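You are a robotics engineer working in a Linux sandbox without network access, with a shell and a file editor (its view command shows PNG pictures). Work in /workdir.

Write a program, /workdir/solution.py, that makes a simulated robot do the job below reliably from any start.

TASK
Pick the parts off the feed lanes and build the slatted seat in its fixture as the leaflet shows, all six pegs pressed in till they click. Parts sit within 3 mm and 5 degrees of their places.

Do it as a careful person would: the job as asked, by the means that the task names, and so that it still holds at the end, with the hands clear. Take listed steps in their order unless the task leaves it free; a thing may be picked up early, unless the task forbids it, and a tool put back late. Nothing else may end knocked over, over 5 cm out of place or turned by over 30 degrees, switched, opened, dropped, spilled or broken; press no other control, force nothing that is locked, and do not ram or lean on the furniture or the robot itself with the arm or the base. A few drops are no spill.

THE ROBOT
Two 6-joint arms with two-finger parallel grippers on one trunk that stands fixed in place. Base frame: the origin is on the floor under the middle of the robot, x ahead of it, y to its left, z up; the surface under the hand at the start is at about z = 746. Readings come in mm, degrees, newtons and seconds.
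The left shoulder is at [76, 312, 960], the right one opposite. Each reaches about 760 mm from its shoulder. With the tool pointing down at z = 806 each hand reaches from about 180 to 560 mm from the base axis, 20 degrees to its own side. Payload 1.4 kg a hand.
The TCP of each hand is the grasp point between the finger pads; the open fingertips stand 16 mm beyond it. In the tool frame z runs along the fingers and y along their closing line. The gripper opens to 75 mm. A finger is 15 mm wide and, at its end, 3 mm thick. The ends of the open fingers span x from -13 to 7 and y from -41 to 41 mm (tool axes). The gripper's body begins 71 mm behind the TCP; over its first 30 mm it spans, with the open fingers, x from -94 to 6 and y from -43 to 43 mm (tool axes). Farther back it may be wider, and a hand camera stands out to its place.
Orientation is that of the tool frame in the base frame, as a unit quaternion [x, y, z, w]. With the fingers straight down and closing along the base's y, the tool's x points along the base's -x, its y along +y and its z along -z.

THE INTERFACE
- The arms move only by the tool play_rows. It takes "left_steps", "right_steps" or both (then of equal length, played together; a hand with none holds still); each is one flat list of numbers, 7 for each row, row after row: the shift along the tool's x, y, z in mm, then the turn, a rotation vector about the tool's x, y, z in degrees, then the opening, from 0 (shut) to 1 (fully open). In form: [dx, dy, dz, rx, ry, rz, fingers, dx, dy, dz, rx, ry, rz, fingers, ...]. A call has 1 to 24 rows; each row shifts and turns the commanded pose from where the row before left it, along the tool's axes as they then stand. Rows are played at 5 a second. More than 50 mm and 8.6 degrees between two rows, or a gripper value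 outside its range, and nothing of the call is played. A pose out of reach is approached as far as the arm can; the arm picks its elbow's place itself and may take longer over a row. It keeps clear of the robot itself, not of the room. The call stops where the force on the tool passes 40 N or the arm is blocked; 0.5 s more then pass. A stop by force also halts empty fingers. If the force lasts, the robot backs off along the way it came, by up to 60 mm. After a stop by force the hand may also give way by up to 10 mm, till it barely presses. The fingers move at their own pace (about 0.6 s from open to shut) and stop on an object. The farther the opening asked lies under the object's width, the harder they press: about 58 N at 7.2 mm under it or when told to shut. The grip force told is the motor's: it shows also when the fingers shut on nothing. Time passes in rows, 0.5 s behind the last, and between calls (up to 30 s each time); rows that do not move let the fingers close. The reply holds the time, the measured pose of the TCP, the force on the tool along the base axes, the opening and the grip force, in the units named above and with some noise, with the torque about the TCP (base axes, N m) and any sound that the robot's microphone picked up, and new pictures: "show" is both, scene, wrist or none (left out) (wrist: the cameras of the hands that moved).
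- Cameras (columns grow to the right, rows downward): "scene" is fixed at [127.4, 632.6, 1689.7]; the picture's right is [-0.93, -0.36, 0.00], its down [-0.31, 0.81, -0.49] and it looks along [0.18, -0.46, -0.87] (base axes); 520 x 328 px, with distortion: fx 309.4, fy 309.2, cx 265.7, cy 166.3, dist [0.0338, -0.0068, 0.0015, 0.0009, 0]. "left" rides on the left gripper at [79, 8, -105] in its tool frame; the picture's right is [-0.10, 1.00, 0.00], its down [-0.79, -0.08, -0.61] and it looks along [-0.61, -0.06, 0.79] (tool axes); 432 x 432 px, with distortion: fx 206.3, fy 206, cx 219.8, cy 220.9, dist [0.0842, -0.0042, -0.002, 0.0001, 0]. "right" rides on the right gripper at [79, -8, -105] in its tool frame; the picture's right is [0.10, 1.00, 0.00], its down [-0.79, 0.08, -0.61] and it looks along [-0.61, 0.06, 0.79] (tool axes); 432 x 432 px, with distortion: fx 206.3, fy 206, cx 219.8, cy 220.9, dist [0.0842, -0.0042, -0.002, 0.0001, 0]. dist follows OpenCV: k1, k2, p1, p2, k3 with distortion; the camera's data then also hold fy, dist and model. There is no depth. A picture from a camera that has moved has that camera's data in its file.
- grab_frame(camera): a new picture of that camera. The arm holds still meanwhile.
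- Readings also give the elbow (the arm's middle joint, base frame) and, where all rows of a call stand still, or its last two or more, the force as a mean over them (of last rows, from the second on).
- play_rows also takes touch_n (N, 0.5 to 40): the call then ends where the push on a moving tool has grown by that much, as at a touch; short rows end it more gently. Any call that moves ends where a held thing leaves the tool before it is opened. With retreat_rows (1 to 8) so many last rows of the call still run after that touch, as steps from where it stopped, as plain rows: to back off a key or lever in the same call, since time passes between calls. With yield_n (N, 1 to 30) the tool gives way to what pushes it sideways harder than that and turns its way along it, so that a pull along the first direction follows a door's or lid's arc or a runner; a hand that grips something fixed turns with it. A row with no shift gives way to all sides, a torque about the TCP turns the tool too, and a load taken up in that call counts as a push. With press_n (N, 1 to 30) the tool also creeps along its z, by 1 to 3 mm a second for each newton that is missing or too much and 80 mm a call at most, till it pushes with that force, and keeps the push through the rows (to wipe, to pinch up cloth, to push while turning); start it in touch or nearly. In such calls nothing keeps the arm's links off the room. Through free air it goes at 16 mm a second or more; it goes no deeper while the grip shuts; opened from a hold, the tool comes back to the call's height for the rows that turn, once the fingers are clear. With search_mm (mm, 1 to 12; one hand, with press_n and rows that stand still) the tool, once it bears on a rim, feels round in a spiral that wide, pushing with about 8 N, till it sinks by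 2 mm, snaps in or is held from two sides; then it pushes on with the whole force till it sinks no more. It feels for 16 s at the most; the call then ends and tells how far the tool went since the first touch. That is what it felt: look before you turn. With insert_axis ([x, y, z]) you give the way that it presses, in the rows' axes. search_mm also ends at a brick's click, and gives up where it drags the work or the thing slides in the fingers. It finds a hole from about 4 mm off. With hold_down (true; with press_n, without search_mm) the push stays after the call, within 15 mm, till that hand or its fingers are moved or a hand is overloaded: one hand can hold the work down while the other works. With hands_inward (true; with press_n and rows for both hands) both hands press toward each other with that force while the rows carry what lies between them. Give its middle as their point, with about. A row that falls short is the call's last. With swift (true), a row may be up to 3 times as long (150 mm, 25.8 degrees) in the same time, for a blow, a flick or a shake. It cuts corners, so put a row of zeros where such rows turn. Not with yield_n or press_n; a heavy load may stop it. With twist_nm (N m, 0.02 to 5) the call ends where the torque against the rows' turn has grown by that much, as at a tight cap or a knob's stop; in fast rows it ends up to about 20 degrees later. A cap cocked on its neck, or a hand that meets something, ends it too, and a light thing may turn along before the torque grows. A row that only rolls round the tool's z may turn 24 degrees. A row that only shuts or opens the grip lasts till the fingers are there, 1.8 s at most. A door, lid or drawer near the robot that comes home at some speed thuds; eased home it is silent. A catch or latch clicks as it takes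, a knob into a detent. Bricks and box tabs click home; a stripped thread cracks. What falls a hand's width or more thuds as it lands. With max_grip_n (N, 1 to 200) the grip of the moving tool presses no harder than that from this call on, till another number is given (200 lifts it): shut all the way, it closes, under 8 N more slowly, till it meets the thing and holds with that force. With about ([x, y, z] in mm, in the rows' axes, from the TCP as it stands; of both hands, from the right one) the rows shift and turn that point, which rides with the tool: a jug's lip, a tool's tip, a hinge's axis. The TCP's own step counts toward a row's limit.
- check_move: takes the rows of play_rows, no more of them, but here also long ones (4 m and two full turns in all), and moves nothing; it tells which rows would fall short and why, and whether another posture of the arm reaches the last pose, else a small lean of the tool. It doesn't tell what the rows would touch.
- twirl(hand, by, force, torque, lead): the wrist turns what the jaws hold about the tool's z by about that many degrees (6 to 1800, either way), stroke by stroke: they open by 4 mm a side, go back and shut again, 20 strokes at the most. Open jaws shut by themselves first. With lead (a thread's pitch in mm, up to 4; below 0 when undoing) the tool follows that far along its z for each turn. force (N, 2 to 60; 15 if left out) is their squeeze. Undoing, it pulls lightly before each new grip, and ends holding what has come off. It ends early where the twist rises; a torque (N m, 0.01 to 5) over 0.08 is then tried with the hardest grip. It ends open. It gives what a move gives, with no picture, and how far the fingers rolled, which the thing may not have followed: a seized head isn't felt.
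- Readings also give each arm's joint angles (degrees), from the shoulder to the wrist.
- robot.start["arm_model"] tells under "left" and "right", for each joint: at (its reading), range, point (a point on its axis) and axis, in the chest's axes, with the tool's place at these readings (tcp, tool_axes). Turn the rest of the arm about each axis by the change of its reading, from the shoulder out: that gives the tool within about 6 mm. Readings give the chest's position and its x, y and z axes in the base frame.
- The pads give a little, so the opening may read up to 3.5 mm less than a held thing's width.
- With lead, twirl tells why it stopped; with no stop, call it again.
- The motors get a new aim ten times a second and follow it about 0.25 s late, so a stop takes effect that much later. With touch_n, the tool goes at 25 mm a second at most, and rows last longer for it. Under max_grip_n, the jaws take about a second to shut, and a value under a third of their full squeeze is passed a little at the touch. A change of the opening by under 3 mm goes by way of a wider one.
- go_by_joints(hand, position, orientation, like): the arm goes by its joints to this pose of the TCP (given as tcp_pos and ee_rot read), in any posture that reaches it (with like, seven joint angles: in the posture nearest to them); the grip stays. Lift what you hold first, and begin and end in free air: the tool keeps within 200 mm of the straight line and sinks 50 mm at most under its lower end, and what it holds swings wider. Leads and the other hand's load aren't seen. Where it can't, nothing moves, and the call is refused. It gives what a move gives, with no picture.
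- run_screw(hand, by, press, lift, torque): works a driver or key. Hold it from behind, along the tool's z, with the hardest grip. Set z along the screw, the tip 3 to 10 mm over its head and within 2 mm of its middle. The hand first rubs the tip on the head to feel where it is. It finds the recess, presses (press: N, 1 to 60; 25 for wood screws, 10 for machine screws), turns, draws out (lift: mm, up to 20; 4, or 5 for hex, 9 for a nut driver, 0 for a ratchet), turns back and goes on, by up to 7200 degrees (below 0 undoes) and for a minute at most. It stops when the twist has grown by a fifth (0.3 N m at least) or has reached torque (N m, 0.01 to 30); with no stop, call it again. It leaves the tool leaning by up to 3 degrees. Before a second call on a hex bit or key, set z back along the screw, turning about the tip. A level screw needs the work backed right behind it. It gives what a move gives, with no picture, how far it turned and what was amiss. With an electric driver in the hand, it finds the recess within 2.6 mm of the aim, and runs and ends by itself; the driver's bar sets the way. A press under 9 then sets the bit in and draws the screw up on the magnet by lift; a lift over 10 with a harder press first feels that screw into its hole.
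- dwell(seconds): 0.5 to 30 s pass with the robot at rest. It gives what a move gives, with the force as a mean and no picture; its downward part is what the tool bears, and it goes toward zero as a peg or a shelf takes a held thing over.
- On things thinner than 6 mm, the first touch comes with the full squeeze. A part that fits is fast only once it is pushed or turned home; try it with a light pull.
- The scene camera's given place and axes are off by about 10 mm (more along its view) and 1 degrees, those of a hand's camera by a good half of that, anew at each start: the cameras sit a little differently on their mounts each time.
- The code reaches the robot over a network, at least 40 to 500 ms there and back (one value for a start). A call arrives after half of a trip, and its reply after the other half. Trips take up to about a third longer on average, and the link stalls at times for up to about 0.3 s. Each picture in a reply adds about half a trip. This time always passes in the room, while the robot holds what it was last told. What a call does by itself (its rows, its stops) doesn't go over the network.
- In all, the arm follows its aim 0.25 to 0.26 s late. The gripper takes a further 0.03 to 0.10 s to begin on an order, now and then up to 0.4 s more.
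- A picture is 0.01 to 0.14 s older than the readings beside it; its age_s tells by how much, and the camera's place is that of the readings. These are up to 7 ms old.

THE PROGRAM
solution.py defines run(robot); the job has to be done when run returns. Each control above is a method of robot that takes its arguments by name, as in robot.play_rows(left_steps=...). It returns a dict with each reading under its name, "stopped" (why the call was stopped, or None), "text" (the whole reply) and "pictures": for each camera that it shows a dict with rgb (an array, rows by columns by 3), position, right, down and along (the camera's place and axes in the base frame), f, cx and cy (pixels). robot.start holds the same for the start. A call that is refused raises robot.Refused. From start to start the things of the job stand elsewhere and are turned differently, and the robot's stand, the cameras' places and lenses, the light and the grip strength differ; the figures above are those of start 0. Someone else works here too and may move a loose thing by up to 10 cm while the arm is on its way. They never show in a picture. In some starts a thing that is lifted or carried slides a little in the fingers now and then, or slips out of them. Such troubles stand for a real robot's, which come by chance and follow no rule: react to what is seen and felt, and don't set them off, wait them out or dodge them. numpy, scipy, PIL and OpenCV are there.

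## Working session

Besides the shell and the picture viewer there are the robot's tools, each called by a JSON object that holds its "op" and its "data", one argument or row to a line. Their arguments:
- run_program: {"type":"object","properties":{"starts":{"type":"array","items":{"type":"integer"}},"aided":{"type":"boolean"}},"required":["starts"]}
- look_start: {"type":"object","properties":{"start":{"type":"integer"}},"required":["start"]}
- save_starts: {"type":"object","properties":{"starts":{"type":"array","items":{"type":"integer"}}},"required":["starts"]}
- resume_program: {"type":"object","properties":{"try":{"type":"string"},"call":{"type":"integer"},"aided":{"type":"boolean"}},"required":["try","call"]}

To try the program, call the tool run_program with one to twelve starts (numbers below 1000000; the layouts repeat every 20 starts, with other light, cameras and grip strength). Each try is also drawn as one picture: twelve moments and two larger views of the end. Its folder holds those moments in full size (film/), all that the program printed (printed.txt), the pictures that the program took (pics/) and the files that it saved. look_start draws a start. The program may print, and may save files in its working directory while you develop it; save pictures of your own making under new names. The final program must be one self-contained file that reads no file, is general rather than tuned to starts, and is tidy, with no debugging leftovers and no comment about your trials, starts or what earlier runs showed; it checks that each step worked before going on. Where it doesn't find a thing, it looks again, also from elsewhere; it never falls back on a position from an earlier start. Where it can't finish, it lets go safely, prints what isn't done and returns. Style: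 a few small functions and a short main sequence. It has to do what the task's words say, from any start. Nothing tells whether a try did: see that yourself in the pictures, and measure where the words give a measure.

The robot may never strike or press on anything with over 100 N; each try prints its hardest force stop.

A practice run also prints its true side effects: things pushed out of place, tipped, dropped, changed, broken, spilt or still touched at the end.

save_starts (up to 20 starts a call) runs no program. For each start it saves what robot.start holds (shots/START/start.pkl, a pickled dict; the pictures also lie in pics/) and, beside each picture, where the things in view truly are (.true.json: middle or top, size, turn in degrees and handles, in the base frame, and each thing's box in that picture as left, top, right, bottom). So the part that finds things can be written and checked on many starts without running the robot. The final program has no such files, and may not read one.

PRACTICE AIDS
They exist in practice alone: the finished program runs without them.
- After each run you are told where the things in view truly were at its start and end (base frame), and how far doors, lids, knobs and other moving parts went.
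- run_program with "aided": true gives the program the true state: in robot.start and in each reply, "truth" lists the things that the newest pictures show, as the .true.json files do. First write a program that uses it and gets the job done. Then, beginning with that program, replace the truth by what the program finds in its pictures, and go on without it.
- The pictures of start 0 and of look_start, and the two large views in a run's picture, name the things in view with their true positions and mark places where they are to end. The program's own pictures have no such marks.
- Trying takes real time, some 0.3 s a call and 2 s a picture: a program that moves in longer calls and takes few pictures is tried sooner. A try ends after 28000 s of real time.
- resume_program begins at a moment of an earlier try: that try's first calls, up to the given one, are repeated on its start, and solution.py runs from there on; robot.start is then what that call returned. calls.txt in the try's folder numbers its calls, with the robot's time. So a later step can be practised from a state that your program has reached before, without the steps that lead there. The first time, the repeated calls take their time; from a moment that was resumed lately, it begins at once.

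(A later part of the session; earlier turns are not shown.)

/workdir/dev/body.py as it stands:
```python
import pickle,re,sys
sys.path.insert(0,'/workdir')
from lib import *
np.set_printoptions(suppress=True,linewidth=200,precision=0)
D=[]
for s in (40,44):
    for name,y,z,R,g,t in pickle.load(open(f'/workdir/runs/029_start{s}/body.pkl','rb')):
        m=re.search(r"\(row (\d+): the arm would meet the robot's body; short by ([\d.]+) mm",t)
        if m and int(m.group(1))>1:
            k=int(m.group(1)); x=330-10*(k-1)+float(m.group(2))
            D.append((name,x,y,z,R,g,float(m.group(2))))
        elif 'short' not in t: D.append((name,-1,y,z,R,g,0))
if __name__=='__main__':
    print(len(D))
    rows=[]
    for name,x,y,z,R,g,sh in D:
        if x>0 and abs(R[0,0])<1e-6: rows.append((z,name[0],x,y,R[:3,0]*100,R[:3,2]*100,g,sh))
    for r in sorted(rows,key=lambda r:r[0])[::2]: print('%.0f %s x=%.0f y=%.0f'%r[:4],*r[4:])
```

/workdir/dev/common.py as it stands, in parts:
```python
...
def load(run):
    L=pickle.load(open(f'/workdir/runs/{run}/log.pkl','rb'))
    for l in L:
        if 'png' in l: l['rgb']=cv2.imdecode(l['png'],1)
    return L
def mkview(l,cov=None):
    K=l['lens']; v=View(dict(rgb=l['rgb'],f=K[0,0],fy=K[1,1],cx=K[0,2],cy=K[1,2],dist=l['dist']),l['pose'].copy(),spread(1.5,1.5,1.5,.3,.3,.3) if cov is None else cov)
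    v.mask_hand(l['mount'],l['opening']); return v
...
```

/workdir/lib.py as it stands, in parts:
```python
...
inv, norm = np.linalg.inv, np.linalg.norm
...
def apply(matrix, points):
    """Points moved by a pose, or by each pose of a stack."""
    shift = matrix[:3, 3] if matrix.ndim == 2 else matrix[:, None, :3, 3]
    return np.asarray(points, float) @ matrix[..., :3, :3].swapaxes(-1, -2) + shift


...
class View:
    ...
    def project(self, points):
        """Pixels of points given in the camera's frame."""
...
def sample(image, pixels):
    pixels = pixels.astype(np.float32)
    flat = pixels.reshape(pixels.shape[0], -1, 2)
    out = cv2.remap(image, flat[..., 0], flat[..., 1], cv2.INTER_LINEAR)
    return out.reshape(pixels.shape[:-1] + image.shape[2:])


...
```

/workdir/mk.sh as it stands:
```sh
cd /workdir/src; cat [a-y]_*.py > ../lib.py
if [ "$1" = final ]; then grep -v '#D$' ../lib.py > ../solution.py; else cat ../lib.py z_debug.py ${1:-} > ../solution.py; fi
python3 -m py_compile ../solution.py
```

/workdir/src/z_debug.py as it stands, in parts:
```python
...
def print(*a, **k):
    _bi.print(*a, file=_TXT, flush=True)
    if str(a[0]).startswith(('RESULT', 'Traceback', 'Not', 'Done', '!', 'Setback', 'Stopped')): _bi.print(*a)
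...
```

```bash
cd /workdir; cat src/f_pegs.py
```

```text
# ---------------------------------------------------------------- pegs

def tip_grip(lean):
    """A grip with the very fingertips, which then clear the rail when the peg is home."""
    tool = DOWN @ pose(ry=-lean)
    lowest = apply(tool, [FINGER_TIP[0], FINGER_BACK[0]])[:, 2].min()
    return pose(-apply(tool, [np.clip(lean / 6, -4, 4), 0, 16])[0], 0, -0.5 - lowest) @ tool


def peg_grip(lean, roll=0, aside=0, depth=9, along=0):
    return pose(z=-along) @ DOWN @ pose(ry=-lean) @ pose(rx=roll) @ pose(-aside, 0, -depth)


HEAD_GRIPS = grid((-45, -30, -10, 0, 10, 20, 30, 35, 40, 45, 50, 55, 60), (0, -15, 15, -30, 30), (0, -3, 3), (9, 12), [0])
GRIPS = np.vstack([HEAD_GRIPS, grid((-110, -90, -70, -55, -40, 70, 90, 110), (0, -15, 15), [0], (10, 13), (18, 28))])
GRIP_POSES, ON_SHAFT = np.array([peg_grip(*grip) for grip in GRIPS]), GRIPS[:, 4] > 0
GRIP_COSTS = (np.where(ON_SHAFT, 10, (GRIPS[:, 0] / 30) ** 2 + np.maximum(-GRIPS[:, 0], 0) / 6)
              + abs(GRIPS[:, 1:4] - [0, 0, 9]) @ [1 / 6, 1 / 4, 1 / 3])
TIP_LEANS = np.arange(-20, 51, 5)
TIP_GRIPS = np.array([tip_grip(lean) for lean in TIP_LEANS])
TURNS = np.array([pose(rz=turn) for turn in range(0, 360, 10)])
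PEG_OPENING = 32
PEG_POINTS = grid([0], [0], (-40, -30, -20, -10, 0))
TOO_AWKWARD = 25


def strain(arm, tools):
    """A cost that grows as these tool poses, or those a little above them, near the ends of the joints' ranges."""
    return 10 * np.exp(-np.maximum(np.minimum(arm.slack(tools), arm.slack(raised(tools, 35))), -9) / 3)


def awkwardness(arm, tools, opening, things):
    """The strain at each of these tool poses, plus a cost that grows as the hand nears one of the things."""
    cost, hand = strain(arm, tools), hand_points(arm, opening)
    reached = cost < 12
    for chunk in np.array_split(np.argwhere(reached), 20):
        index = tuple(chunk.T)
        cost[index] += 18 * np.exp(-np.maximum(room(apply(tools[index], hand), things).min(1), -5) / 2.1)
    return np.where(reached, cost, 200)


def cheapest(costs):
    return np.unravel_index(costs.argmin(), costs.shape)


def pick_costs(cell, arm, peg):
    """What it costs to take the peg, for each turn about it and each grip."""
    tools = peg.pose @ TURNS[:, None] @ GRIP_POSES
    eyes = (raised(tools, 55) @ arm.mount)[..., :3, 3]
    unseen = hidden(np.vstack([STAND.boxes, FIXTURE.boxes]), peg.pose[:3, 3], eyes.reshape(-1, 3)).reshape(eyes.shape[:2])
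    return awkwardness(arm, tools, PEG_OPENING, cell.things(peg)) + 2 * unseen + GRIP_COSTS + cell.doubt(len(TURNS), 1)


def next_peg(cell):
    """Share out the loose pegs to the free holes. Returns the easiest of those jobs: cost, arm, peg, tool pose, hole."""
    pegs, holes = cell.all("peg"), cell.free_slots("peg")
    seated = [hole @ TURNS[:, None] @ GRIP_POSES for hole in holes]
    to_seat = [[(strain(arm, tools).min(0) + 100 * ON_SHAFT) for tools in seated] for arm in cell.arms]
    costs = np.array([[pick_costs(cell, arm, peg) + np.array(seat)[:, None] for arm, seat in zip(cell.arms, to_seat)]
                      for peg in pegs]).swapaxes(1, 2)
    least = costs.min((2, 3, 4))
    peg, hole = min(zip(*linear_sum_assignment(least)), key=lambda job: least[job])
    arm, turn, grip = cheapest(costs[peg, hole])
    print("plan", least[linear_sum_assignment(least)], cell.arms[arm].name, twist(pegs[peg].pose), holes[hole][:2, 3], turn * 10, GRIPS[grip]) #D
    return least[peg, hole], cell.arms[arm], pegs[peg], TURNS[turn] @ GRIP_POSES[grip], holes[hole]


def above(tool, height):
    """The tool's pose on its way up, with no shift along the fingers' closing line."""
    return pose(*height * unit([0, 0, 1] - tool[:3, 1] * tool[2, 1])) @ tool


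def close_on_peg(cell, arm, peg, grip, cov):
    """Come down on the peg, looking twice on the way, and shut the fingers on it."""
    make_way(cell, arm)
    arm.fingers = PEG_OPENING / 75
    if norm(twist(inv(arm.tool()) @ raised(peg.pose @ grip, 45))) > 30:
        travel(arm, peg.pose @ grip)
    for height in (55, 24):
        arm.settle(arm.within_reach(raised(peg.pose @ grip, height)), 2.5)
        peg.cov = cov if height > 50 else peg.cov + cov / 4
        view = cell.look(arm, (5, 4, 3, 2, 1.5, 1))
        print("peg at", twist(peg.pose), merit(peg)) #D
        if peg in cell.loose and (peg.samples > 25 and peg.support < 0.4 or head_missing(view, peg, cell.things(peg))):
            raise Failed("a peg is no longer where it was seen")
    arm.settle(above(peg.pose @ grip, 18), 1.5)
    arm.move(above(peg.pose @ grip, 8), speed=5)
    arm.settle(peg.pose @ grip, 0.8, most=5)
    arm.grip(0)
    print("opening", arm.opening) #D
    if not 5 < arm.opening < 23:
        raise Failed("the fingers missed a peg")


def pick_peg(cell, arm, peg, grip):
    close_on_peg(cell, arm, peg, grip, PEG_SPREAD)
    held = inv(arm.tool()) @ peg.pose
    held[1, 3] = 0
    lift(cell, arm, peg, held, spread(1.5, 0.7, 1.5, 4, 4, 0.01))
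    print("in hand", twist(arm.mount @ arm.load.pose @ grip), merit(arm.load)) #D


def true_hole(cell, slot):
    """The slot of a peg, moved to where the hole in the uppermost part is seen to be."""
    holes = [apply(part.pose, [x, 0, 0]) for part in cell.placed if part.kind != "peg" for x in part.shape.holes]
    top = max((hole for hole in holes if norm(hole[:2] - slot[:2, 3]) < 10), key=lambda hole: hole[2])
    return pose(*top[:2], slot[2, 3])


def start_peg(cell, arm, slot):
    """Bring the held peg over its hole, feel it in as far as the fingers allow, and let go of it."""
    for attempt in range(3):
        costs = awkwardness(arm, holding(arm, raised(slot, 10) @ TURNS), 26, cell.things())
        turn = TURNS[(costs + attempt * cell.doubt(len(TURNS))).argmin()]
        at = lambda height: holding(arm, raised(true_hole(cell, slot), height) @ turn)
        believed = lambda: twist(inv(true_hole(cell, slot) @ turn) @ arm.tool() @ arm.mount @ arm.load.pose) #D
        travel(arm, at(70))
        for height in (70, 48):
            arm.settle(arm.within_reach(at(height)), 2)
            check_load(cell, arm)
        arm.settle(at(42), 0.7)
        print("hover", costs.min(), believed(), twist(arm.mount @ arm.load.pose)) #D
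        _save(cell, "over hole") #D
        arm.heard = ""
        arm.play([], wait=2, free=False, press_n=15, search_mm=4, insert_axis=(-arm.tool()[2, :3]).tolist())
        clicked = "snap" in arm.heard
        height = (arm.tool() @ arm.mount @ arm.load.pose - slot)[2, 3]
        print("felt", believed(), arm.force, clicked) #D
        if clicked or (check_load(cell, arm) - slot)[2, 3] < 22 and height < 22:
            release(cell, arm, 28, cell.placed).clicked = clicked
            return
        print("! peg not in", believed()) #D
        arm.move(raised(arm.tool(), 50 - height), speed=6)
    raise Failed("a peg does not go into its hole")


def press_peg(cell, peg):
    """Take the peg's head with the fingertips, and press till it clicks."""
    slot = true_hole(cell, min(SLOTS["peg"], key=lambda slot: norm(slot - peg.pose)))
    for newtons in (22, 30, 30):
        peg.pose = pose(*slot[:2, 3], peg.pose[2, 3])
        tools = peg.pose @ TURNS[:, None] @ TIP_GRIPS
        costs = [awkwardness(arm, tools, PEG_OPENING, cell.things(peg)) + (TIP_LEANS / 30) ** 2 + cell.doubt(len(TURNS), 1)
                 + norm((tools - arm.tool()) * [1, 1, 1, 0.01], axis=(2, 3)) for arm in cell.arms]
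        arm, turn, lean = cheapest(np.array(costs))
        print("press", np.min(costs), arm, turn * 10, TIP_LEANS[lean]) #D
        arm = cell.arms[arm]
        close_on_peg(cell, arm, peg, TURNS[turn] @ TIP_GRIPS[lean], spread(0.3, 0.3, 2, 0.5, 0.5, 0.01))
        held, arm.heard = inv(arm.tool()) @ peg.pose, ""
        if arm.play([raised(arm.reading, -depth) for depth in range(5, 111, 5)], touch_n=newtons):
            arm.relax()
        peg.pose, clicked = arm.tool() @ held, "snap" in arm.heard
        print("pressed", twist(inv(slot) @ peg.pose), arm.force, clicked) #D
        arm.grip(28)
        arm.move(raised(arm.tool(), 20), speed=7)
        arm.move(arm.within_reach(raised(arm.tool(), 25)))
        peg.pose, peg.cov = pose(*slot[:2, 3], max(peg.pose[2, 3], slot[2, 3])), spread(0.3, 0.3, 2, 0.5, 0.5, 0.01)
        cell.look(arm)
        print("peg seen", twist(inv(slot) @ peg.pose), merit(peg)) #D
        if clicked or newtons > 25 and (peg.pose - slot)[2, 3] < 0.7:
            peg.clicked = True
            return
        print("! no click") #D
    raise Failed("a peg does not click")


def resting_places(cell):
    """Free places for a peg, each with a cost: upright on the table, or else lying in the middle of the fixture."""
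    spots = [pose(x, y, TABLE + 40) for x, y in grid((178, 230, 260), range(-300, 401, 35))]
    spots += [pose(x, y, z + 9, rz=turn) @ pose(ry=-84) for x, y, z, turn in grid((-58, 0, 58), (-30, 30), (0, 18), (90, 180, 270))]
    spots = np.array([spot for spot in spots if room(apply(raised(spot, 15), PEG_POINTS), cell.things()).min() > 11
                      and -1 < room(apply(spot, PEG_POINTS), cell.things())[0] < 6 and apart(spot, cell.all("peg"), 60)])
    later = spots[:, None] @ np.concatenate([TURNS[::3] @ peg_grip(lean, depth=12) for lean in (10, 35, 60)])
    costs = np.min([awkwardness(arm, later, PEG_OPENING, cell.things()) for arm in cell.arms], axis=(0, 2))
    return spots, costs + 10 * (spots[:, 2, 2] < 0.9)


def put_down_peg(cell, arm):
    """Put the held peg where its head can be taken with ease."""
    spots, costs = resting_places(cell)
    goals = spots[:, None] @ TURNS
    costs = costs[:, None] + awkwardness(arm, holding(arm, goals), PEG_OPENING, cell.things())
    goal = goals[cheapest(costs + norm((goals - arm.tool())[..., :2, 3], axis=-1) / 200 + cell.doubt(len(spots), 1))]
    print("put down", costs.min(), twist(goal)) #D
    travel(arm, holding(arm, goal))
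    arm.settle(arm.within_reach(holding(arm, raised(goal, 30))), 2)
    check_load(cell, arm)
    arm.settle(holding(arm, raised(goal, 8)), 1.5)
    arm.move(holding(arm, raised(goal, -4)), speed=2)
    release(cell, arm, PEG_OPENING, cell.loose)


def move_peg(cell, peg):
    """Take a peg that is in the way, or lies so that it cannot be brought into a hole, to a better place."""
    costs = np.array([pick_costs(cell, arm, peg) for arm in cell.arms])
    arm, turn, grip = cheapest(costs)
    print("move peg", costs.min(), arm, turn * 10, GRIPS[grip]) #D
    if costs.min() > 2 * TOO_AWKWARD:
        raise Failed("a peg lies where the hands cannot take it")
    pick_peg(cell, cell.arms[arm], peg, TURNS[turn] @ GRIP_POSES[grip])
    put_down_peg(cell, cell.arms[arm])
    take_stock(cell)


def fit_peg(cell):
    cost, arm, peg, grip, slot = next_peg(cell)
    if cost > TOO_AWKWARD and peg.pose[2, 2] < 0.9:
        return move_peg(cell, peg)
    if cost > 2 * TOO_AWKWARD:
        raise Failed("a peg stands where the hands cannot take it")
    pick_peg(cell, arm, peg, grip)
    start_peg(cell, arm, slot)
```

```bash
cd /workdir; ls runs; ls runs/010 | head; for r in runs/0*; do f=$(ls $r/solution.py $r/*/solution.py 2>/dev/null | head -1); [ -n "$f" ] && echo $r $(grep -c search_mm $f) $(ls $r | wc -l); done; ls runs/028 | head -20; ls dev
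```

```text
002_start1
003_start0
004_start0
005_start1
006_start0
006_start1
006_start8
007_start1
008_start1
009_start0
009_start1
009_start2
010_start0
011_start0
012_start11
012_start13
012_start16
012_start2
012_start3
012_start4
012_start7
012_start8
014_start8
015_start11
016_start11
017_start11
018_start11
019_start0
019_start1
019_start2
020_start3
021_start4
022_start1
022_start4
023_start1
023_start4
024_start11
025_start11
026_start13
026_start15
026_start16
026_start17
026_start18
026_start19
026_start7
026_start8
027_start20
027_start21
027_start22
027_start23
027_start24
027_start25
027_start26
027_start28
027_start29
027_start30
027_start33
027_start38
028_start40
028_start44
028_start47
028_start48
028_start51
028_start52
028_start53
028_start55
028_start56
028_start57
028_start58
028_start59
029_start40
029_start44
runs/003_start0 0 7
runs/004_start0 0 7
runs/005_start1 0 7
runs/006_start0 0 15
runs/006_start1 0 15
runs/006_start8 0 15
runs/007_start1 0 51
runs/008_start1 0 133
runs/009_start0 0 170
runs/009_start1 0 190
runs/009_start2 0 180
runs/010_start0 0 9
runs/011_start0 0 9
runs/012_start11 0 22
runs/012_start13 0 8
runs/012_start16 0 22
runs/012_start2 0 22
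runs/012_start3 0 22
runs/012_start4 0 22
runs/012_start7 0 22
runs/012_start8 0 22
runs/014_start8 0 24
runs/015_start11 1 111
runs/016_start11 2 12
runs/017_start11 2 12
runs/018_start11 2 15
runs/019_start0 1 9
runs/019_start1 1 9
runs/019_start2 1 9
runs/020_start3 1 8
runs/021_start4 1 9
runs/022_start1 1 8
runs/022_start4 1 8
runs/023_start1 1 8
runs/023_start4 1 8
runs/024_start11 1 29
runs/025_start11 1 15
runs/026_start13 1 53
runs/026_start15 1 25
runs/026_start16 1 25
runs/026_start17 1 25
runs/026_start18 1 41
runs/026_start19 1 25
runs/026_start7 1 25
runs/026_start8 1 42
runs/027_start20 1 27
runs/027_start21 1 37
runs/027_start22 1 27
runs/027_start23 1 27
runs/027_start24 1 37
runs/027_start25 1 27
runs/027_start26 1 27
runs/027_start28 1 39
runs/027_start29 1 27
runs/027_start30 1 27
runs/027_start33 1 41
runs/027_start38 1 27
runs/028_start40 1 230
runs/028_start44 1 312
runs/028_start47 1 320
runs/028_start48 1 245
runs/028_start51 1 188
runs/028_start52 1 292
runs/028_start53 1 282
runs/028_start55 1 343
runs/028_start56 1 365
runs/028_start57 1 295
runs/028_start58 1 345
runs/028_start59 1 276
runs/029_start40 1 9
runs/029_start44 1 9
att.py
ba.py
ba1.py
ba2.py
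base.py
body.py
body2.py
common.py
e1.py
e2.py
feas.py
ff.py
fing.py
fric.py
furn.py
go.py
handpic.py
handpic2.py
jm.py
kin.py
lp.py
mounts.pkl
o1.txt
o2.txt
ob.py
pegfind.py
pegs_truth.py
pf2.py
pf3.py
pf4.py
pf5.py
pf6.py
plan_test.py
poses.pkl
pp.py
pv.pkl
pv.py
rep.pkl
rep.py
rv.py
sub.py
t.py
t2.py
t3.py
t4.py
t5.py
t6.pyls: cannot access 'runs/010': No such file or directory
ls: cannot access 'runs/028': No such file or directory
```

```bash
cd /workdir; grep -l -i "spiral\|felt\|sank" runs/*/trace.txt runs/*/printed.txt runs/*/*/trace.txt 2>/dev/null | head -30; cat dev/body2.py | head -60
```

```text
runs/015_start11/trace.txt
runs/016_start11/trace.txt
runs/017_start11/trace.txt
runs/018_start11/trace.txt
runs/024_start11/trace.txt
runs/025_start11/trace.txt
runs/028_start40/trace.txt
runs/028_start48/trace.txt
runs/028_start51/trace.txt
from body import *
from scipy.optimize import least_squares
np.set_printoptions(suppress=True,linewidth=200,precision=1)
class A: pass
S=[d for d in D if d[1]>135]
T=np.array([pose(x,y,z)@R for n,x,y,z,R,g,sh in S]); side=np.array([1 if d[0]=='left' else -1 for d in S])
def dist(p,X,Z,lo=None):
    b=np.stack([p[...,0]-X,p[...,2]-Z],-1)
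    return norm(np.maximum(b,0),axis=-1)+np.minimum(b.max(-1),0)
a=A(); a.side=1
H=hand_points(a,75)
P=apply(T,H)
def res(v): return dist(P,v[0],v[1]).min(1)-v[2]
r=least_squares(res,[140,890,25],loss='soft_l1',f_scale=2); print(r.x, np.percentile(r.fun,[1,5,25,50,75,95,99]))
# free points model
def pts(v):
    q=v[3:].reshape(-1,3); return np.vstack([q,q*[1,-1,1]])
def res2(v):
    return np.r_[dist(apply(T,pts(v)),v[0],v[1]).min(1)-v[2], 0.03*(v-v0)]
v0=np.r_[r.x, 7,60,-62, -62,60,-62, -94,44,-70, -94,44,-130, 94,20,-106, 94,20,-140, 7,40,16, -30,44,-130]
r2=least_squares(res2,v0,loss='soft_l1',f_scale=2); print(r2.x[:3]); print(r2.x[3:].reshape(-1,3)); f=r2.fun[:len(T)]; print(np.percentile(f,[1,5,25,50,75,95,99]))
k=dist(apply(T,pts(r2.x)),*r2.x[:2]).argmin(1)%8
print(np.bincount(k))
for i in np.argsort(-abs(f))[:12]: print(f[i].round(1),k[i],S[i][0],T[i][:3,3],T[i][:3,0],T[i][:3,2])
```

```bash
cd /workdir; grep -h -B1 -A1 "call .*\(feel\|felt\|spiral\|sank\|touch\)" runs/028_start48/trace.txt | cut -c1-330 | head -60; python3 dev/att.py 028 2>&1 | grep -i "cross" | head -30
```

```text
== checkpoint 544 over hole
  [call 545 t=1037.5] the left tool went since the first touch: [0.0, 0.0, -8.0] | stopped in row 2 (left hand): it sank and bears again, or is held from two sides; the commanded pose is now the measured one
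felt [ 0.6  -0.1  11.21 -0.05  0.05 -0.05] [-0.1 -0.5  0.3] False
--
== checkpoint 602 over hole
  [call 603 t=1130.2] the left tool went since the first touch: [-0.2, 0.1, -7.2] | stopped in row 2 (left hand): it sank and bears again, or is held from two sides; the commanded pose is now the measured one
felt [ 0.25  0.68 12.9   0.12 -0.2   0.17] [ 0.2  0.5 -1.3] False
--
== checkpoint 657 over hole
  [call 658 t=1230.4] right hand out of reach, approached as far as the arm can: row 2 (row 2: the arm would meet the robot's body; short by 0.0 mm and 0.0 degrees) | the right tool went since the first touch: [0.2, 0.1, -2.6]
felt [ 0.31 -0.52 16.5  -0.08 -0.23 -0.33] [-0.6 -0.1  3.4] False
--
== checkpoint 784 over hole
  [call 785 t=1452.7] the right tool went since the first touch: [-0.5, 0.4, -7.5] | stopped in row 2 (right hand): it sank and bears again, or is held from two sides; the commanded pose is now the measured one
felt [-1.56 -1.06 17.67 -0.32  0.6   0.54] [0.  1.3 1.8] False
--
== checkpoint 841 over hole
  [call 842 t=1542.3] right hand out of reach, approached as far as the arm can: row 2 (row 2: the arm would meet the robot's body; short by 0.0 mm and 0.0 degrees) | the right tool went since the first touch: [0.5, 1.9, -18.9]
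felt [ 0.63 -1.   14.93 -0.84 -1.28 -0.15] [-0.6 -1.2  9.5] False
--
== checkpoint 982 over hole
  [call 983 t=1771.4] the right tool went since the first touch: [0.1, -0.8, -6.0] | stopped in row 2 (right hand): it sank and bears again, or is held from two sides; the commanded pose is now the measured one
felt [ 1.62 -0.25 14.5  -1.31 -1.65 -0.61] [ 0.2  0.6 -0.3] False
40 c 396 cross st-3,-4 ( -2.4  -5.0 18.9) ( -5.1   1.2 19.5) ( -4.3  -1.1 12.7) (  0.9  -1.6 13.1) ( -0.1  -2.4  4.6) ( -0.8  -1.9  6.1) r-1.2 -2.2 -0.5 XX  [-116.    0.]
40 c 396 cross st+3,-4 (  5.1  -4.1 20.1) (  6.5   1.6 19.3) (  6.4  -0.5 13.5) (  1.4  -1.9 13.0) ( -0.1  -1.0  1.6) ( -0.7  -1.1  2.4) r-0.2 -0.4  0.1 XX  [-116.    0.]
40 c 396 cross st-3,-4 ( -0.0  -3.4 11.2) (  1.1  -1.1  9.3) (  0.6  -1.8 10.1) (  2.8   0.4  7.8) (  1.9  -0.5 -0.0) ( -0.4  -0.5  0.3) r-1.8  2.1  0.2 OK B
      placed cross rail [ 0.5   0.41  0.74 -1.84  0.8   0.24] 0.9101874727510536
40 c 476 cross st+3,+4 (  4.1   4.4 18.9) (  4.0  -0.8 18.7) (  5.2  -0.2 12.2) (  1.2   0.1 10.1) ( -0.3   0.3  0.3) ( -0.5   0.6  0.7) r 0.5  0.1  0.1 OK 
      placed cross rail [-0.23 -0.62  0.44  0.54  0.53  0.03] 0.9696477641768674
47 c 384 cross st-3,-4 ( -2.6  -3.4 16.4) ( -1.4   3.6 15.8) ( -2.4   1.8 11.0) (  2.2   2.5  6.0) (  2.3   2.2 -1.6) (  0.7  -0.3 -1.0) r-0.1  0.2 -0.2 OK 
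      placed cross rail [ 0.81 -0.28 -0.98 -0.02 -0.22 -0.2 ] 0.8707431407693368
48 c 424 cross st-3,-4 ( -0.9  -3.9 11.7) ( -0.1   0.5  6.8) ( -0.8  -0.9  4.9) (  1.7   0.1  2.0) (  0.8  -1.9  0.0) (  0.5  -0.9  1.0) r-0.2 -0.5 -0.2 OK 
      placed cross rail [ 0.58 -0.17  0.09 -0.1   0.15 -0.06] 0.9286203746002742
48 c 461 cross st+3,+4 (  4.3   4.4 18.0) (  5.8  -1.7 16.5) (  7.6  -0.5 11.0) (  2.9   0.5 10.0) (  2.9   0.9  8.2) (  4.2   0.0 10.5) r 0.5 -0.2  0.2 XX  [116.   0.]
48 c 461 cross st-3,+4 ( -2.6   4.3 16.6) ( -2.1   0.3 16.5) ( -0.8  -0.5  3.9) (  2.2  -0.7  1.5) (  0.6   0.3 -1.3) (  0.2   0.0  0.5) r-0.2  0.2  0.0 OK 
      placed cross rail [ 0.31 -0.01 -0.34 -0.39 -0.02  0.01] 0.8036555761816365
51 c 401 cross st-3,-4 ( -2.2  -2.3 16.7) ( -1.3   1.8 13.8) ( -2.1   0.0 11.5) (  2.1   0.6  5.3) (  0.9  -0.2 -0.7) (  0.8   0.0  2.1) r-0.4 -1.3 -0.3 OK 
      placed cross rail [ 0.76  0.1  -0.43 -0.51 -0.36 -0.09] 0.8761587998018541
51 c 440 cross st+3,+4 (  2.5   5.3 16.6) (  3.3   1.4 16.6) (  3.9   0.0 11.2) (  0.5   1.4  9.3) (  1.4   1.3  7.7) (  1.6   0.4  8.8) r-0.1  0.2 -0.0 XX  [116.   0.]
51 c 440 cross st-3,+4 ( -1.2   5.1 10.5) ( -0.2   1.1  7.3) ( -1.3   0.3  3.0) (  1.8   0.2  0.6) (  1.3   0.4 -1.1) (  0.4   0.4 -0.4) r 0.1  0.1 -0.0 OK 
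      placed cross rail [-0.65  0.36  1.6  -0.5   0.73  0.05] 0.6565379635975933
55 c 391 cross st-3,-4 ( -0.9  -3.1 11.4) ( -0.6   2.3  5.5) ( -1.8   0.7  4.7) (  1.7   1.5  2.1) ( -0.1  -0.1 -0.8) (  0.7  -0.6  1.0) r-0.2 -0.4 -0.3 OK 
      placed cross rail [ 0.85  0.25 -0.29 -0.08 -0.08 -0.05] 0.9428962996802195
55 c 431 cross st+3,+4 (  3.2   5.7 17.0) (  5.4   1.9 17.2) (  8.1  -0.6 11.1) (  1.4   1.1  9.4) (  2.7   1.0  7.8) (  2.4   0.2  8.8) r-0.3 -0.1 -0.1 XX  [116.   0.]
55 c 431 cross st-3,+4 ( -1.1   5.5 19.0) ( -0.0  -7.5 16.6) ( -1.9  -2.9 12.2) (  2.2  -1.6 14.4) (  1.9   1.0  6.4) (  0.3   1.2  9.2) r 0.5 -2.0  0.6 XX  [116.   0.]
55 c 431 cross st+3,+4 (  2.1   3.8 16.7) (  1.7  -5.0 12.8) (  3.5  -5.2 12.0) ( -0.9  -3.6  9.9) (  0.8  -2.4  8.5) ( -0.1  -2.6  9.6) r-0.1 -0.0  0.3 XX  [116.   0.]
55 c 431 cross st-3,+4 ( -2.5   6.1 19.7) ( -2.7  -1.9 19.3) ( -2.0  -1.5 14.2) (  8.8   0.6 16.0) (  7.0   2.5 12.9) (  8.4   1.4 15.0) r 1.0 -2.9  0.7 XX  [116.   0.]
      placed cross rail [ 8.51  1.56 39.69  1.96 -5.13  0.31] 0.5620213185945522
58 c 366 cross st-3,-4 ( -3.2  -2.4 15.5) ( -2.9  -1.6 15.5) ( -3.3  -2.1 16.3) (  1.8  -0.5  8.3) (  1.4  -0.7  4.1) (  1.0  -1.3  7.0) r-1.6  1.4  0.4 XX B [-116.    0.]
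58 c 366 cross st+3,-4 (  5.1  -4.3 17.7) (  5.3  -2.2 17.6) (  6.1  -1.7 16.6) ( -2.6  -2.6 15.9) (  1.6  -2.8 13.3) (  1.0  -4.8 14.8) r-1.8  1.4  0.0 XX B [-116.    0.]
58 c 366 cross st-3,-4 ( -0.9  -3.1 17.6) (  0.2   0.0 17.5) ( -4.4  -0.7 15.0) ( -0.7   0.7 15.5) (  1.0  -0.8  5.8) (  1.0  -1.7  8.1) r-1.6  0.9  0.6 XX B [-116.    0.]
58 c 366 cross st+3,-4 (  2.7  -3.8 18.5) (  3.1  -1.9 18.5) (  3.1  -1.6 12.6) (  1.1  -4.0 13.9) (  2.0  -3.4 12.2) (  0.4  -5.9 12.3) r-3.0 -1.6 -0.6 XX B [-116.    0.]
      placed cross rail [ 1.08 -3.11 32.25 -3.67 -1.65 -0.67] 0.4590632140137091
```

```bash
cd /workdir; awk '/checkpoint .* cross rail/{c++} c==1' runs/028_start48/trace.txt | cut -c1-220 | head -70
```

```text
== checkpoint 424 cross rail
plan 18.0 right [-116.    0.   90.] [-38.   0.  11.   0. 180.   0.]; 18.0 left [116.   0. -90.] [-38.   0.  11.   0. 180.   0.];
ease [0. 0. 8. 0. 0. 0.] 5.0
    settled 1 [ 0.22 -1.11  0.35  0.14 -0.13  0.26]
  look105 right t=823.7 rt=1483 cpu=90 c=428 innov [ 0.3  0.8  0.4 -0.1  0.3 -0.2] fi0.81/248 st1.00/37 pa0.98/44 pa0.93/64 pa0.94/49 br0.76/44 br0.85/66 si0.88/188 si0.91/169 cr0.99/133 cr0.95/193 le1.00/106 pe0.95/69
ease [0. 0. 8. 0. 0. 0.] 5.0
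    settled 2 [-1.19  2.05 -0.7  -0.04 -0.08 -0.28]
  look106 right t=827.0 rt=1488 cpu=90 c=431 innov [-0.5  0.2 -0.2 -0.2  0.   0. ] fi0.83/254 st0.99/39 pa0.84/44 pa0.97/67 pa0.93/44 br0.68/44 br0.64/65 si0.86/182 si0.84/179 cr0.99/57 cr0.87/146 le1.00/106 pe0.95/57
ease [0. 0. 8. 0. 0. 0.] 5.0
    settled 3 [-0.08 -1.32 -0.74  0.17 -0.11 -0.22]
    settled 2 [ 1.07 -0.22  0.45 -0.21  0.21  0.44]
at grasp [-1.07  0.23 -0.45  0.21 -0.21 -0.44]
opening 31.7
  look107 right t=838.0 rt=1504 cpu=91 c=440 innov [ 0.1 -0.   0.1 -0.   0.1  0. ] fi0.74/59 st0.96/56 pa1.00/50 pa0.97/77 pa0.97/53 br0.86/36 br0.93/62 si0.80/143 si0.94/186 cr0.90/203 le1.00/106 pe0.96/81 cr*0.96/36
in hand [2.06 0.1  0.56 0.21 0.3  0.36]
    settled 2 [ 1.18  0.32  0.47 -0.13 -0.14  0.16]
  look108 right t=847.2 rt=1525 cpu=92 c=444 innov [ 0.  -0.7 -0.1  0.4  0.1  0.1] fi0.74/79 st0.99/52 pa0.83/123 pa0.97/58 br0.81/74 br0.94/121 si1.00/44 si0.90/123 le1.00/106 cr*1.00/36
    settled 1 [ 0.51  1.39 -0.46 -0.34 -0.27 -0.28]
  moved [ 0.28  2.19  0.98  0.1  -0.05 -0.08]
  look109 right t=849.4 rt=1533 cpu=93 c=447 innov [ 0.3 -0.1  0.2  0.1  0.1 -0. ] fi0.76/31 st1.00/49 pa0.87/115 pa1.00/39 br0.83/76 br0.58/99 si0.94/50 si0.85/77 le1.00/106 cr*1.00/36
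    settled 1 [ 0.12 -0.22  0.66  0.09  0.07 -0.08]
hover [-2.87 -3.24 27.69 -6.91 -0.08 -0.08] [-3.  -3.5 10.  -7.   0.   0. ]
down [-0.87 -3.93 11.72 -6.99 -0.3  -0.16] [-0.4 -0.7 -0.7]
slid [-0.1   0.48  6.81 -7.44 -0.29  0.07] [ 2.4  0.9 -0.9]
down [-0.81 -0.91  4.93 -1.11 -2.6   0.01] [-0.7  1.7  3.7]
slid [ 1.66  0.09  2.04 -0.42 -1.    0.08] [-1.1 -1.9  0.2]
wiggled [ 0.75 -1.94  0.03 -0.26 -0.52 -0.08] [-1.8 -3.6  8.1]
  look110 right t=871.6 rt=1854 cpu=94 c=457 innov [ 0.1 -0.1  0.2 -0.   0.1 -0.1] fi0.81/21 pa0.92/12 pa0.80/86 br0.81/53 br1.00/26 si0.98/45 si1.00/17 le1.00/106 cr*1.00/36
relaxed [ 0.51 -0.88  1.04 -0.24 -0.5  -0.19] [-1.  -1.2 -0.4]
  look111 right t=877.2 rt=1882 cpu=94 c=461 innov [-0.3 -0.3  0.4  0.2  0.1  0. ] fi0.66/100 st1.00/48 pa1.00/64 pa0.94/122 pa0.95/72 br0.82/45 br0.95/117 si1.00/60 si0.80/136 cr0.93/92 le1.00/106
placed cross rail [ 0.58 -0.17  0.09 -0.1   0.15 -0.06] 0.9286203746002742
```

```bash
cd /workdir; for s in 56 47 59; do echo == $s; grep -n "slipped" runs/028_start$s/trace.txt | head -2; n=$(grep -n "slipped" runs/028_start$s/trace.txt | head -1 | cut -d: -f1); sed -n "$((n-5)),$((n+16))p" runs/028_start$s/trace.txt | cut -c1-150 | grep -v "^part\|^peg\|settled"; done; cat vw.py; python3 -c "import cv2; print(cv2.__version__)"
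```

```text
== 56
116:Setback: the pale slat slipped out of the fingers.
at grasp [-0.52  1.3   0.34 -0.21  0.07 -0.05]
opening 41.9
  look34 right t=211.4 rt=378 cpu=28 c=132 innov [-1.2  0.3  1.2 -0.1 -0.2 -0.2] fi0.97/160 st0.89/33 pa0.29/7 cr0.92/85 br0.94/56 pa0.95/132 le0.96/1
in hand [ 2.11  0.42  0.35  1.   -0.8  -0.04]
  [call 134 t=214.0] stopped in row 4 (right hand): the held thing left the tool; the commanded pose is now the measured one
Setback: the pale slat slipped out of the fingers.
== checkpoint 134 setback
  look35 right t=223.0 rt=395 cpu=28 c=138 innov [ 0.   0.2 -0.7 -0.   0.   0.3] fi0.74/668 st0.94/135 pa0.94/119
  look36 right t=225.1 rt=398 cpu=28 c=140 innov [-0.1  0.5  0.1 -0.2  0.4  0.1] fi0.70/558 st0.90/143 pa0.90/81
  look37 right t=229.4 rt=406 cpu=30 c=142 innov [ 0.2  0.9 -0.  -0.3  0.1  0.3] fi0.80/65 st0.92/119 cr0.98/34 si0.94/72 br0.97/32
  look38 right t=235.1 rt=415 cpu=30 c=144 innov [-0.1 -0.6 -1.1  0.2 -0.  -0.1] fi1.00/23 st0.80/53 cr0.94/103 si0.64/90 br1.00/101
  look39 right t=240.1 rt=421 cpu=31 c=146 innov [-0.2  0.9 -0.5 -0.1 -0.1  0.4] fi0.93/97 st0.97/143 si0.61/51
  look40 left t=247.0 rt=429 cpu=31 c=149 innov [ 0.7  0.9  0.2  0.1  0.  -0.2] fi0.89/242 st0.88/102 pa1.00/70
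  look41 left t=249.5 rt=433 cpu=31 c=151 innov [-0.8 -0.1  0.1 -0.1 -0.3  0. ] fi0.98/279 st1.00/59
== 47
338:Setback: the cross rail slipped out of the fingers.
at grasp [ 0.01  0.12  1.11  0.16 -0.13 -0.29]
opening 31.8
  look86 left t=647.4 rt=1795 cpu=53 c=440 innov [ 0.  0.  0. -0. -0. -0.] le0.96/100 cr*1.00/33
in hand [ 0.07  0.02 -2.69  0.81  0.28  0.52]
  [call 443 t=655.0] stopped in row 3 (left hand): the held thing left the tool; the commanded pose is now the measured one
Setback: the cross rail slipped out of the fingers.
== checkpoint 443 setback
  look87 right t=662.4 rt=1836 cpu=54 c=446 innov [ 0.3  0.7 -1.2 -0.2 -0.1  0. ] fi0.70/231 st0.97/116 pa0.97/73 pa0.90/92 pa0.98/133 br0.88/95 br0.7
  look88 right t=664.5 rt=1840 cpu=54 c=448 innov [ 1.1  0.6  0.6 -0.3  0.2 -0.1] fi0.84/251 st0.98/129 pa0.90/35 pa0.83/118 pa0.95/110 br0.78/56 br0.
  look89 right t=670.3 rt=1846 cpu=56 c=450 innov [-0.2  0.4 -1.8 -0.3  0.   0.3] fi0.61/35 st0.95/114 pa1.00/15
  look90 right t=675.5 rt=1852 cpu=56 c=452 innov [ 0.9 -0.4  0.   0.2  0.1  0.2] fi0.88/11 st0.32/22
  look91 right t=680.5 rt=1856 cpu=56 c=454 innov [-0.2  1.  -0.6 -0.4  0.1  0.1] fi1.00/26 st0.98/128 si0.59/16
  look92 left t=688.4 rt=1863 cpu=56 c=457 innov [ 1.2  0.2  1.  -0.1 -0.1 -0.3] fi0.80/222 st0.88/88 pa1.00/30 pa0.97/111 pa0.97/67 br0.91/50 br0.63/
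  look93 left t=690.5 rt=1866 cpu=57 c=459 innov [-1.3  0.9 -0.1  0.  -0.3 -0.1] fi0.73/147 st0.80/49 pa0.93/43 pa1.00/24 br0.06/37 si0.74/64
  look94 left t=696.1 rt=1874 cpu=58 c=461 innov [ 0.3 -0.3 -0.4 -0.2  0.2 -0.1] fi0.39/21 st0.96/107 pa0.70/9
  look95 left t=701.4 rt=1879 cpu=59 c=463 innov [ 1.3  0.2 -0.9  0.3  0.1  0.3] st1.00/29
  look96 left t=706.2 rt=1884 cpu=59 c=465 innov [ 1.   0.   0.6 -0.2  0.1 -0.2] fi0.99/28 st0.95/131 pa1.00/32 si1.00/15
leaflet [298.52  20.79  -6.5   -0.57   2.47  -0.67] 0.7983193277310925
== 59
176:Setback: the pale slat slipped out of the fingers.
relaxed [ 0.54  6.33  8.9  -0.62  0.83  0.33] [ 0.8 -0.9 -0.2]
! retry pale slat [0. 0.]
  look48 left t=421.0 rt=791 cpu=32 c=221 innov [ 0.  -0.7 -0.2  0.2  0.  -0.1] fi0.94/93 st1.00/19 pa0.90/128 pa0.98/143 le0.98/96 pe1.00/7 pe0.99/84
  [call 223 t=424.4] stopped in row 1 (left hand): the held thing left the tool; the commanded pose is now the measured one
Setback: the pale slat slipped out of the fingers.
== checkpoint 223 setback
  look49 right t=433.6 rt=807 cpu=32 c=227 innov [-0.3  0.6 -0.7 -0.2 -0.1  0.2] fi0.58/509 st0.82/112 pa0.97/112 pa0.94/194
  look50 right t=436.4 rt=811 cpu=32 c=229 innov [ 0.7  0.6 -0.  -0.2  0.2  0.1] fi0.59/455 st0.91/118 pa0.83/77 pa0.89/241
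  look51 right t=442.8 rt=821 cpu=34 c=231 innov [-0.3  1.1 -1.  -0.4  0.   0.1] fi0.54/35 st0.95/113 pa0.90/15 cr0.99/22 si0.92/65 br0.97/25
  look52 right t=448.9 rt=828 cpu=34 c=233 innov [-0.4 -0.5 -0.9  0.4 -0.1 -0.2] st0.86/21 cr0.88/98 si0.74/62 br1.00/9
  look53 right t=454.6 rt=835 cpu=35 c=235 innov [-0.5  0.7  1.1 -0.4  0.1  0. ] fi0.78/42 st0.98/134 pa1.00/30 si0.83/6
  look54 left t=463.8 rt=844 cpu=35 c=238 innov [ 0.9  0.9  0.2 -0.1 -0.1 -0.3] fi0.87/312 st0.94/85 pa0.91/66 pa0.95/169
  look55 left t=466.6 rt=849 cpu=35 c=240 innov [-1.3  0.5 -0.2 -0.1 -0.4 -0.1] fi0.88/222 st0.74/50 pa0.93/88
  look56 left t=473.8 rt=859 cpu=38 c=242 innov [ 0.4  0.1 -0.5 -0.2  0.1 -0.2] fi0.51/29 st0.92/113 pa1.00/13 cr1.00/8 si0.90/53 br1.00/28
  look57 left t=479.8 rt=865 cpu=38 c=244 innov [ 0.7 -0.9 -0.8  0.5  0.1  0.2] st1.00/25 cr1.00/14 si0.81/86 br0.81/57
import sys,cv2,numpy as np
# usage: vw.py out scale cols files...
out,sc,cols=sys.argv[1],float(sys.argv[2]),int(sys.argv[3])
ims=[]
for f in sys.argv[4:]:
    crop=None
    if ':' in f: f,c=f.split(':'); crop=[int(x) for x in c.split(',')]
    im=cv2.imread(f)
    if crop: im=im[crop[1]:crop[3],crop[0]:crop[2]]
    ims.append(cv2.resize(im,None,fx=sc,fy=sc,interpolation=cv2.INTER_CUBIC if sc>1 else cv2.INTER_AREA))
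h=max(i.shape[0] for i in ims);w=max(i.shape[1] for i in ims)
rows=(len(ims)+cols-1)//cols
c=np.zeros((rows*h,cols*w,3),np.uint8)
for k,i in enumerate(ims): c[k//cols*h:k//cols*h+i.shape[0],k%cols*w:k%cols*w+i.shape[1]]=i
cv2.imwrite(out,c)
4.12.0
```

```bash
cd /workdir; python3 vw.py v/a.png 0.55 3 runs/028_start56/look040.jpg runs/028_start56/look041.jpg runs/028_start47/look092.jpg runs/028_start47/look093.jpg runs/028_start59/look049.jpg runs/028_start59/look054.jpg
```

```text
(no output)
```

View /workdir/v/a.png

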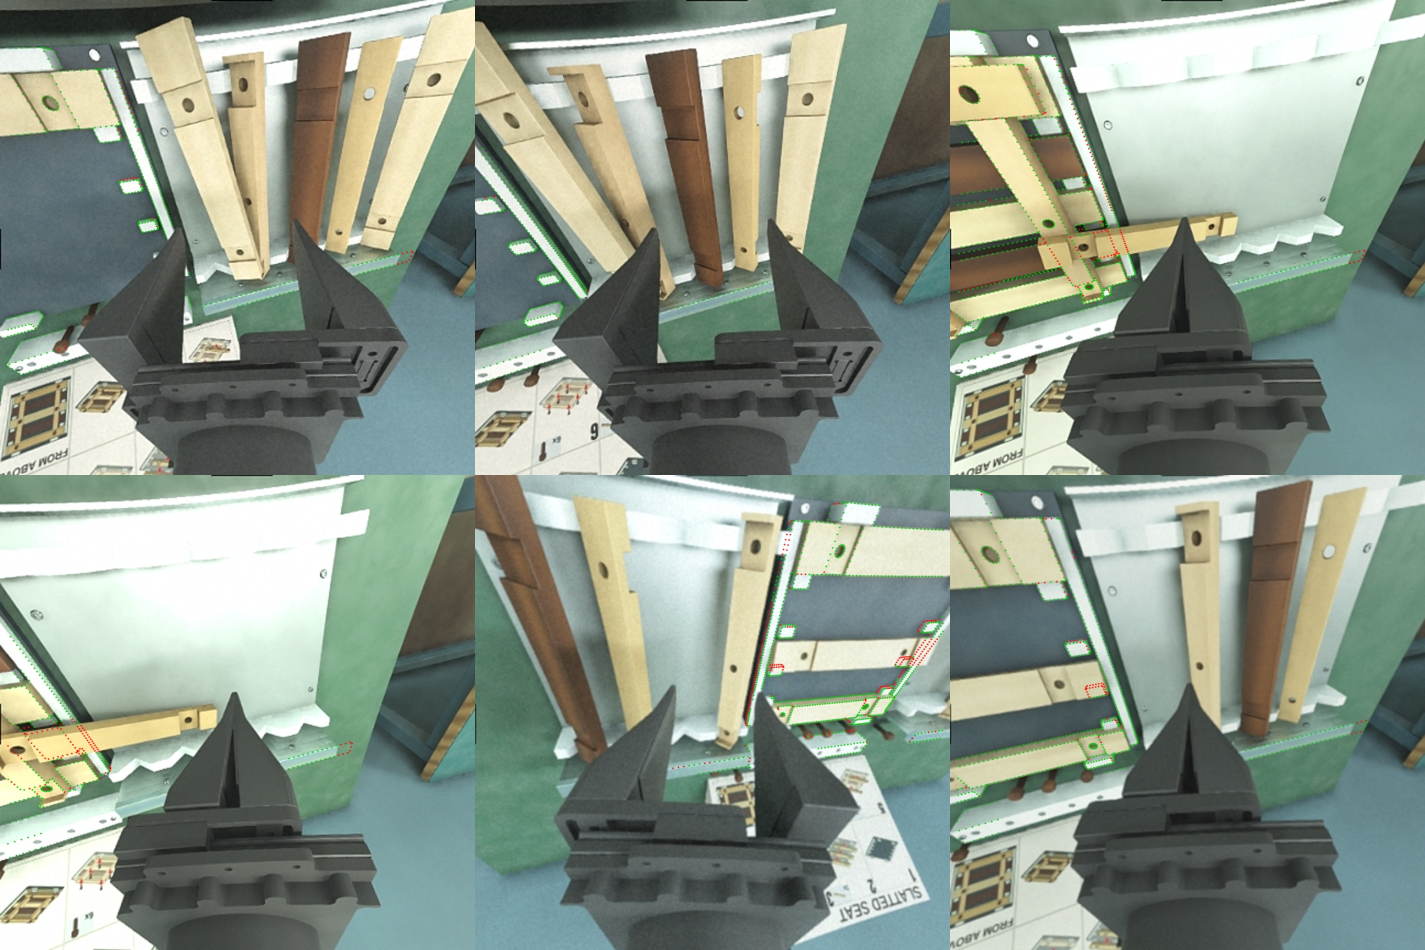

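```bash
cd /workdir; sh mk.sh; cat dev/common.py; cat > dev/vr.py <<'E'
from common import *
L=pickle.load(open('/workdir/runs/028_start47/log.pkl','rb'))
ims=[]
for n in (92,93):
    d=[l for l in L if l['n']==n][0]
    v=mkview(d)
    # orthographic re-projection on planes x=const
    for X in (-105,-120,105,120):
        ys,zs=np.meshgrid(np.arange(160,560,0.33),np.arange(60,-20,-0.33))
        P=np.stack([np.full_like(ys,X),ys,zs],-1)
        im=sample(v.rgb,v.project(apply(inv(v.pose),P.reshape(-1,3)).reshape(P.shape)))
        im=np.clip((im-120)*1.9,0,255).astype('u1')[...,::-1].copy()
        for z in (0,20,40): im[int((60-z)/.33),::6]=(0,0,255)
        for y in range(200,560,50): im[::6,int((y-160)/.33)]=(0,0,255)
        cv2.putText(im,f'{n} x={X}',(5,20),0,.6,(255,0,0),2)
        if X in (-105,105): ims.append(im)
cv2.imwrite('/workdir/v/a.png',np.vstack(ims))
E
cd dev; python3 vr.py
```

```text
import sys,pickle,numpy as np,cv2
sys.path.insert(0,'/workdir')
import lib
from lib import *
np.set_printoptions(suppress=True,precision=2,linewidth=200)
def load(run):
    L=pickle.load(open(f'/workdir/runs/{run}/log.pkl','rb'))
    for l in L:
        if 'png' in l: l['rgb']=cv2.imdecode(l['png'],1)
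    return L
def mkview(l,cov=None):
    K=l['lens']; v=View(dict(rgb=l['rgb'],f=K[0,0],fy=K[1,1],cx=K[0,2],cy=K[1,2],dist=l['dist']),l['pose'].copy(),spread(1.5,1.5,1.5,.3,.3,.3) if cov is None else cov)
    v.mask_hand(l['mount'],l['opening']); return v
def draw(view, things, sc=2):
    im = cv2.resize(view.rgb[..., ::-1].astype('u1'), None, fx=sc, fy=sc, interpolation=cv2.INTER_CUBIC)
    for th in things:
        m = match(view, th, things, 1)
        if m:
            for p, z, w in zip(view.project(apply(view.seen_from(th), m[0])), m[1], m[3]):
                cv2.circle(im, tuple((((p + .5) * sc - .5) * 16).astype(int)), 14, (0, 200, 0) if w > 0 and norm(p - z) < .9 else (0, 0, 255), -1, cv2.LINE_AA, 4)
    return im
import json
def camera_of(p): return pose(*p["position"], *Rotation.from_matrix(np.array([p["right"], p["down"], p["along"]]).T).as_rotvec(degrees=True))
def nominal_mount(side):
    R=np.array([[-.104*side,.9945,0],[-.79,-.083*side,-.607],[-.604,-.063*side,.794]]).T
    return pose(79,8*side,-105,*Rotation.from_matrix(R).as_rotvec(degrees=True))
def picview(png,opening=75):
    p=json.load(open(png[:-4]+'.json')); p['rgb']=cv2.imread(png)[...,::-1]
    v=View(p,camera_of(p),spread(10,10,10,3,3,3)); v.mask_hand(nominal_mount(1 if 'left' in png else -1),opening); return vTraceback (most recent call last):
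  File "/workdir/dev/vr.py", line 6, in <module>
    v=mkview(d)
  File "/workdir/dev/common.py", line 12, in mkview
    K=l['lens']; v=View(dict(rgb=l['rgb'],f=K[0,0],fy=K[1,1],cx=K[0,2],cy=K[1,2],dist=l['dist']),l['pose'].copy(),spread(1.5,1.5,1.5,.3,.3,.3) if cov is None else cov)
                                 ~^^^^^^^
KeyError: 'rgb'
```

```bash
cd /workdir/dev; sed -i "s|^L=pickle.*|L=load('028_start47')|" vr.py; python3 vr.py
```

```text
(no output)
```

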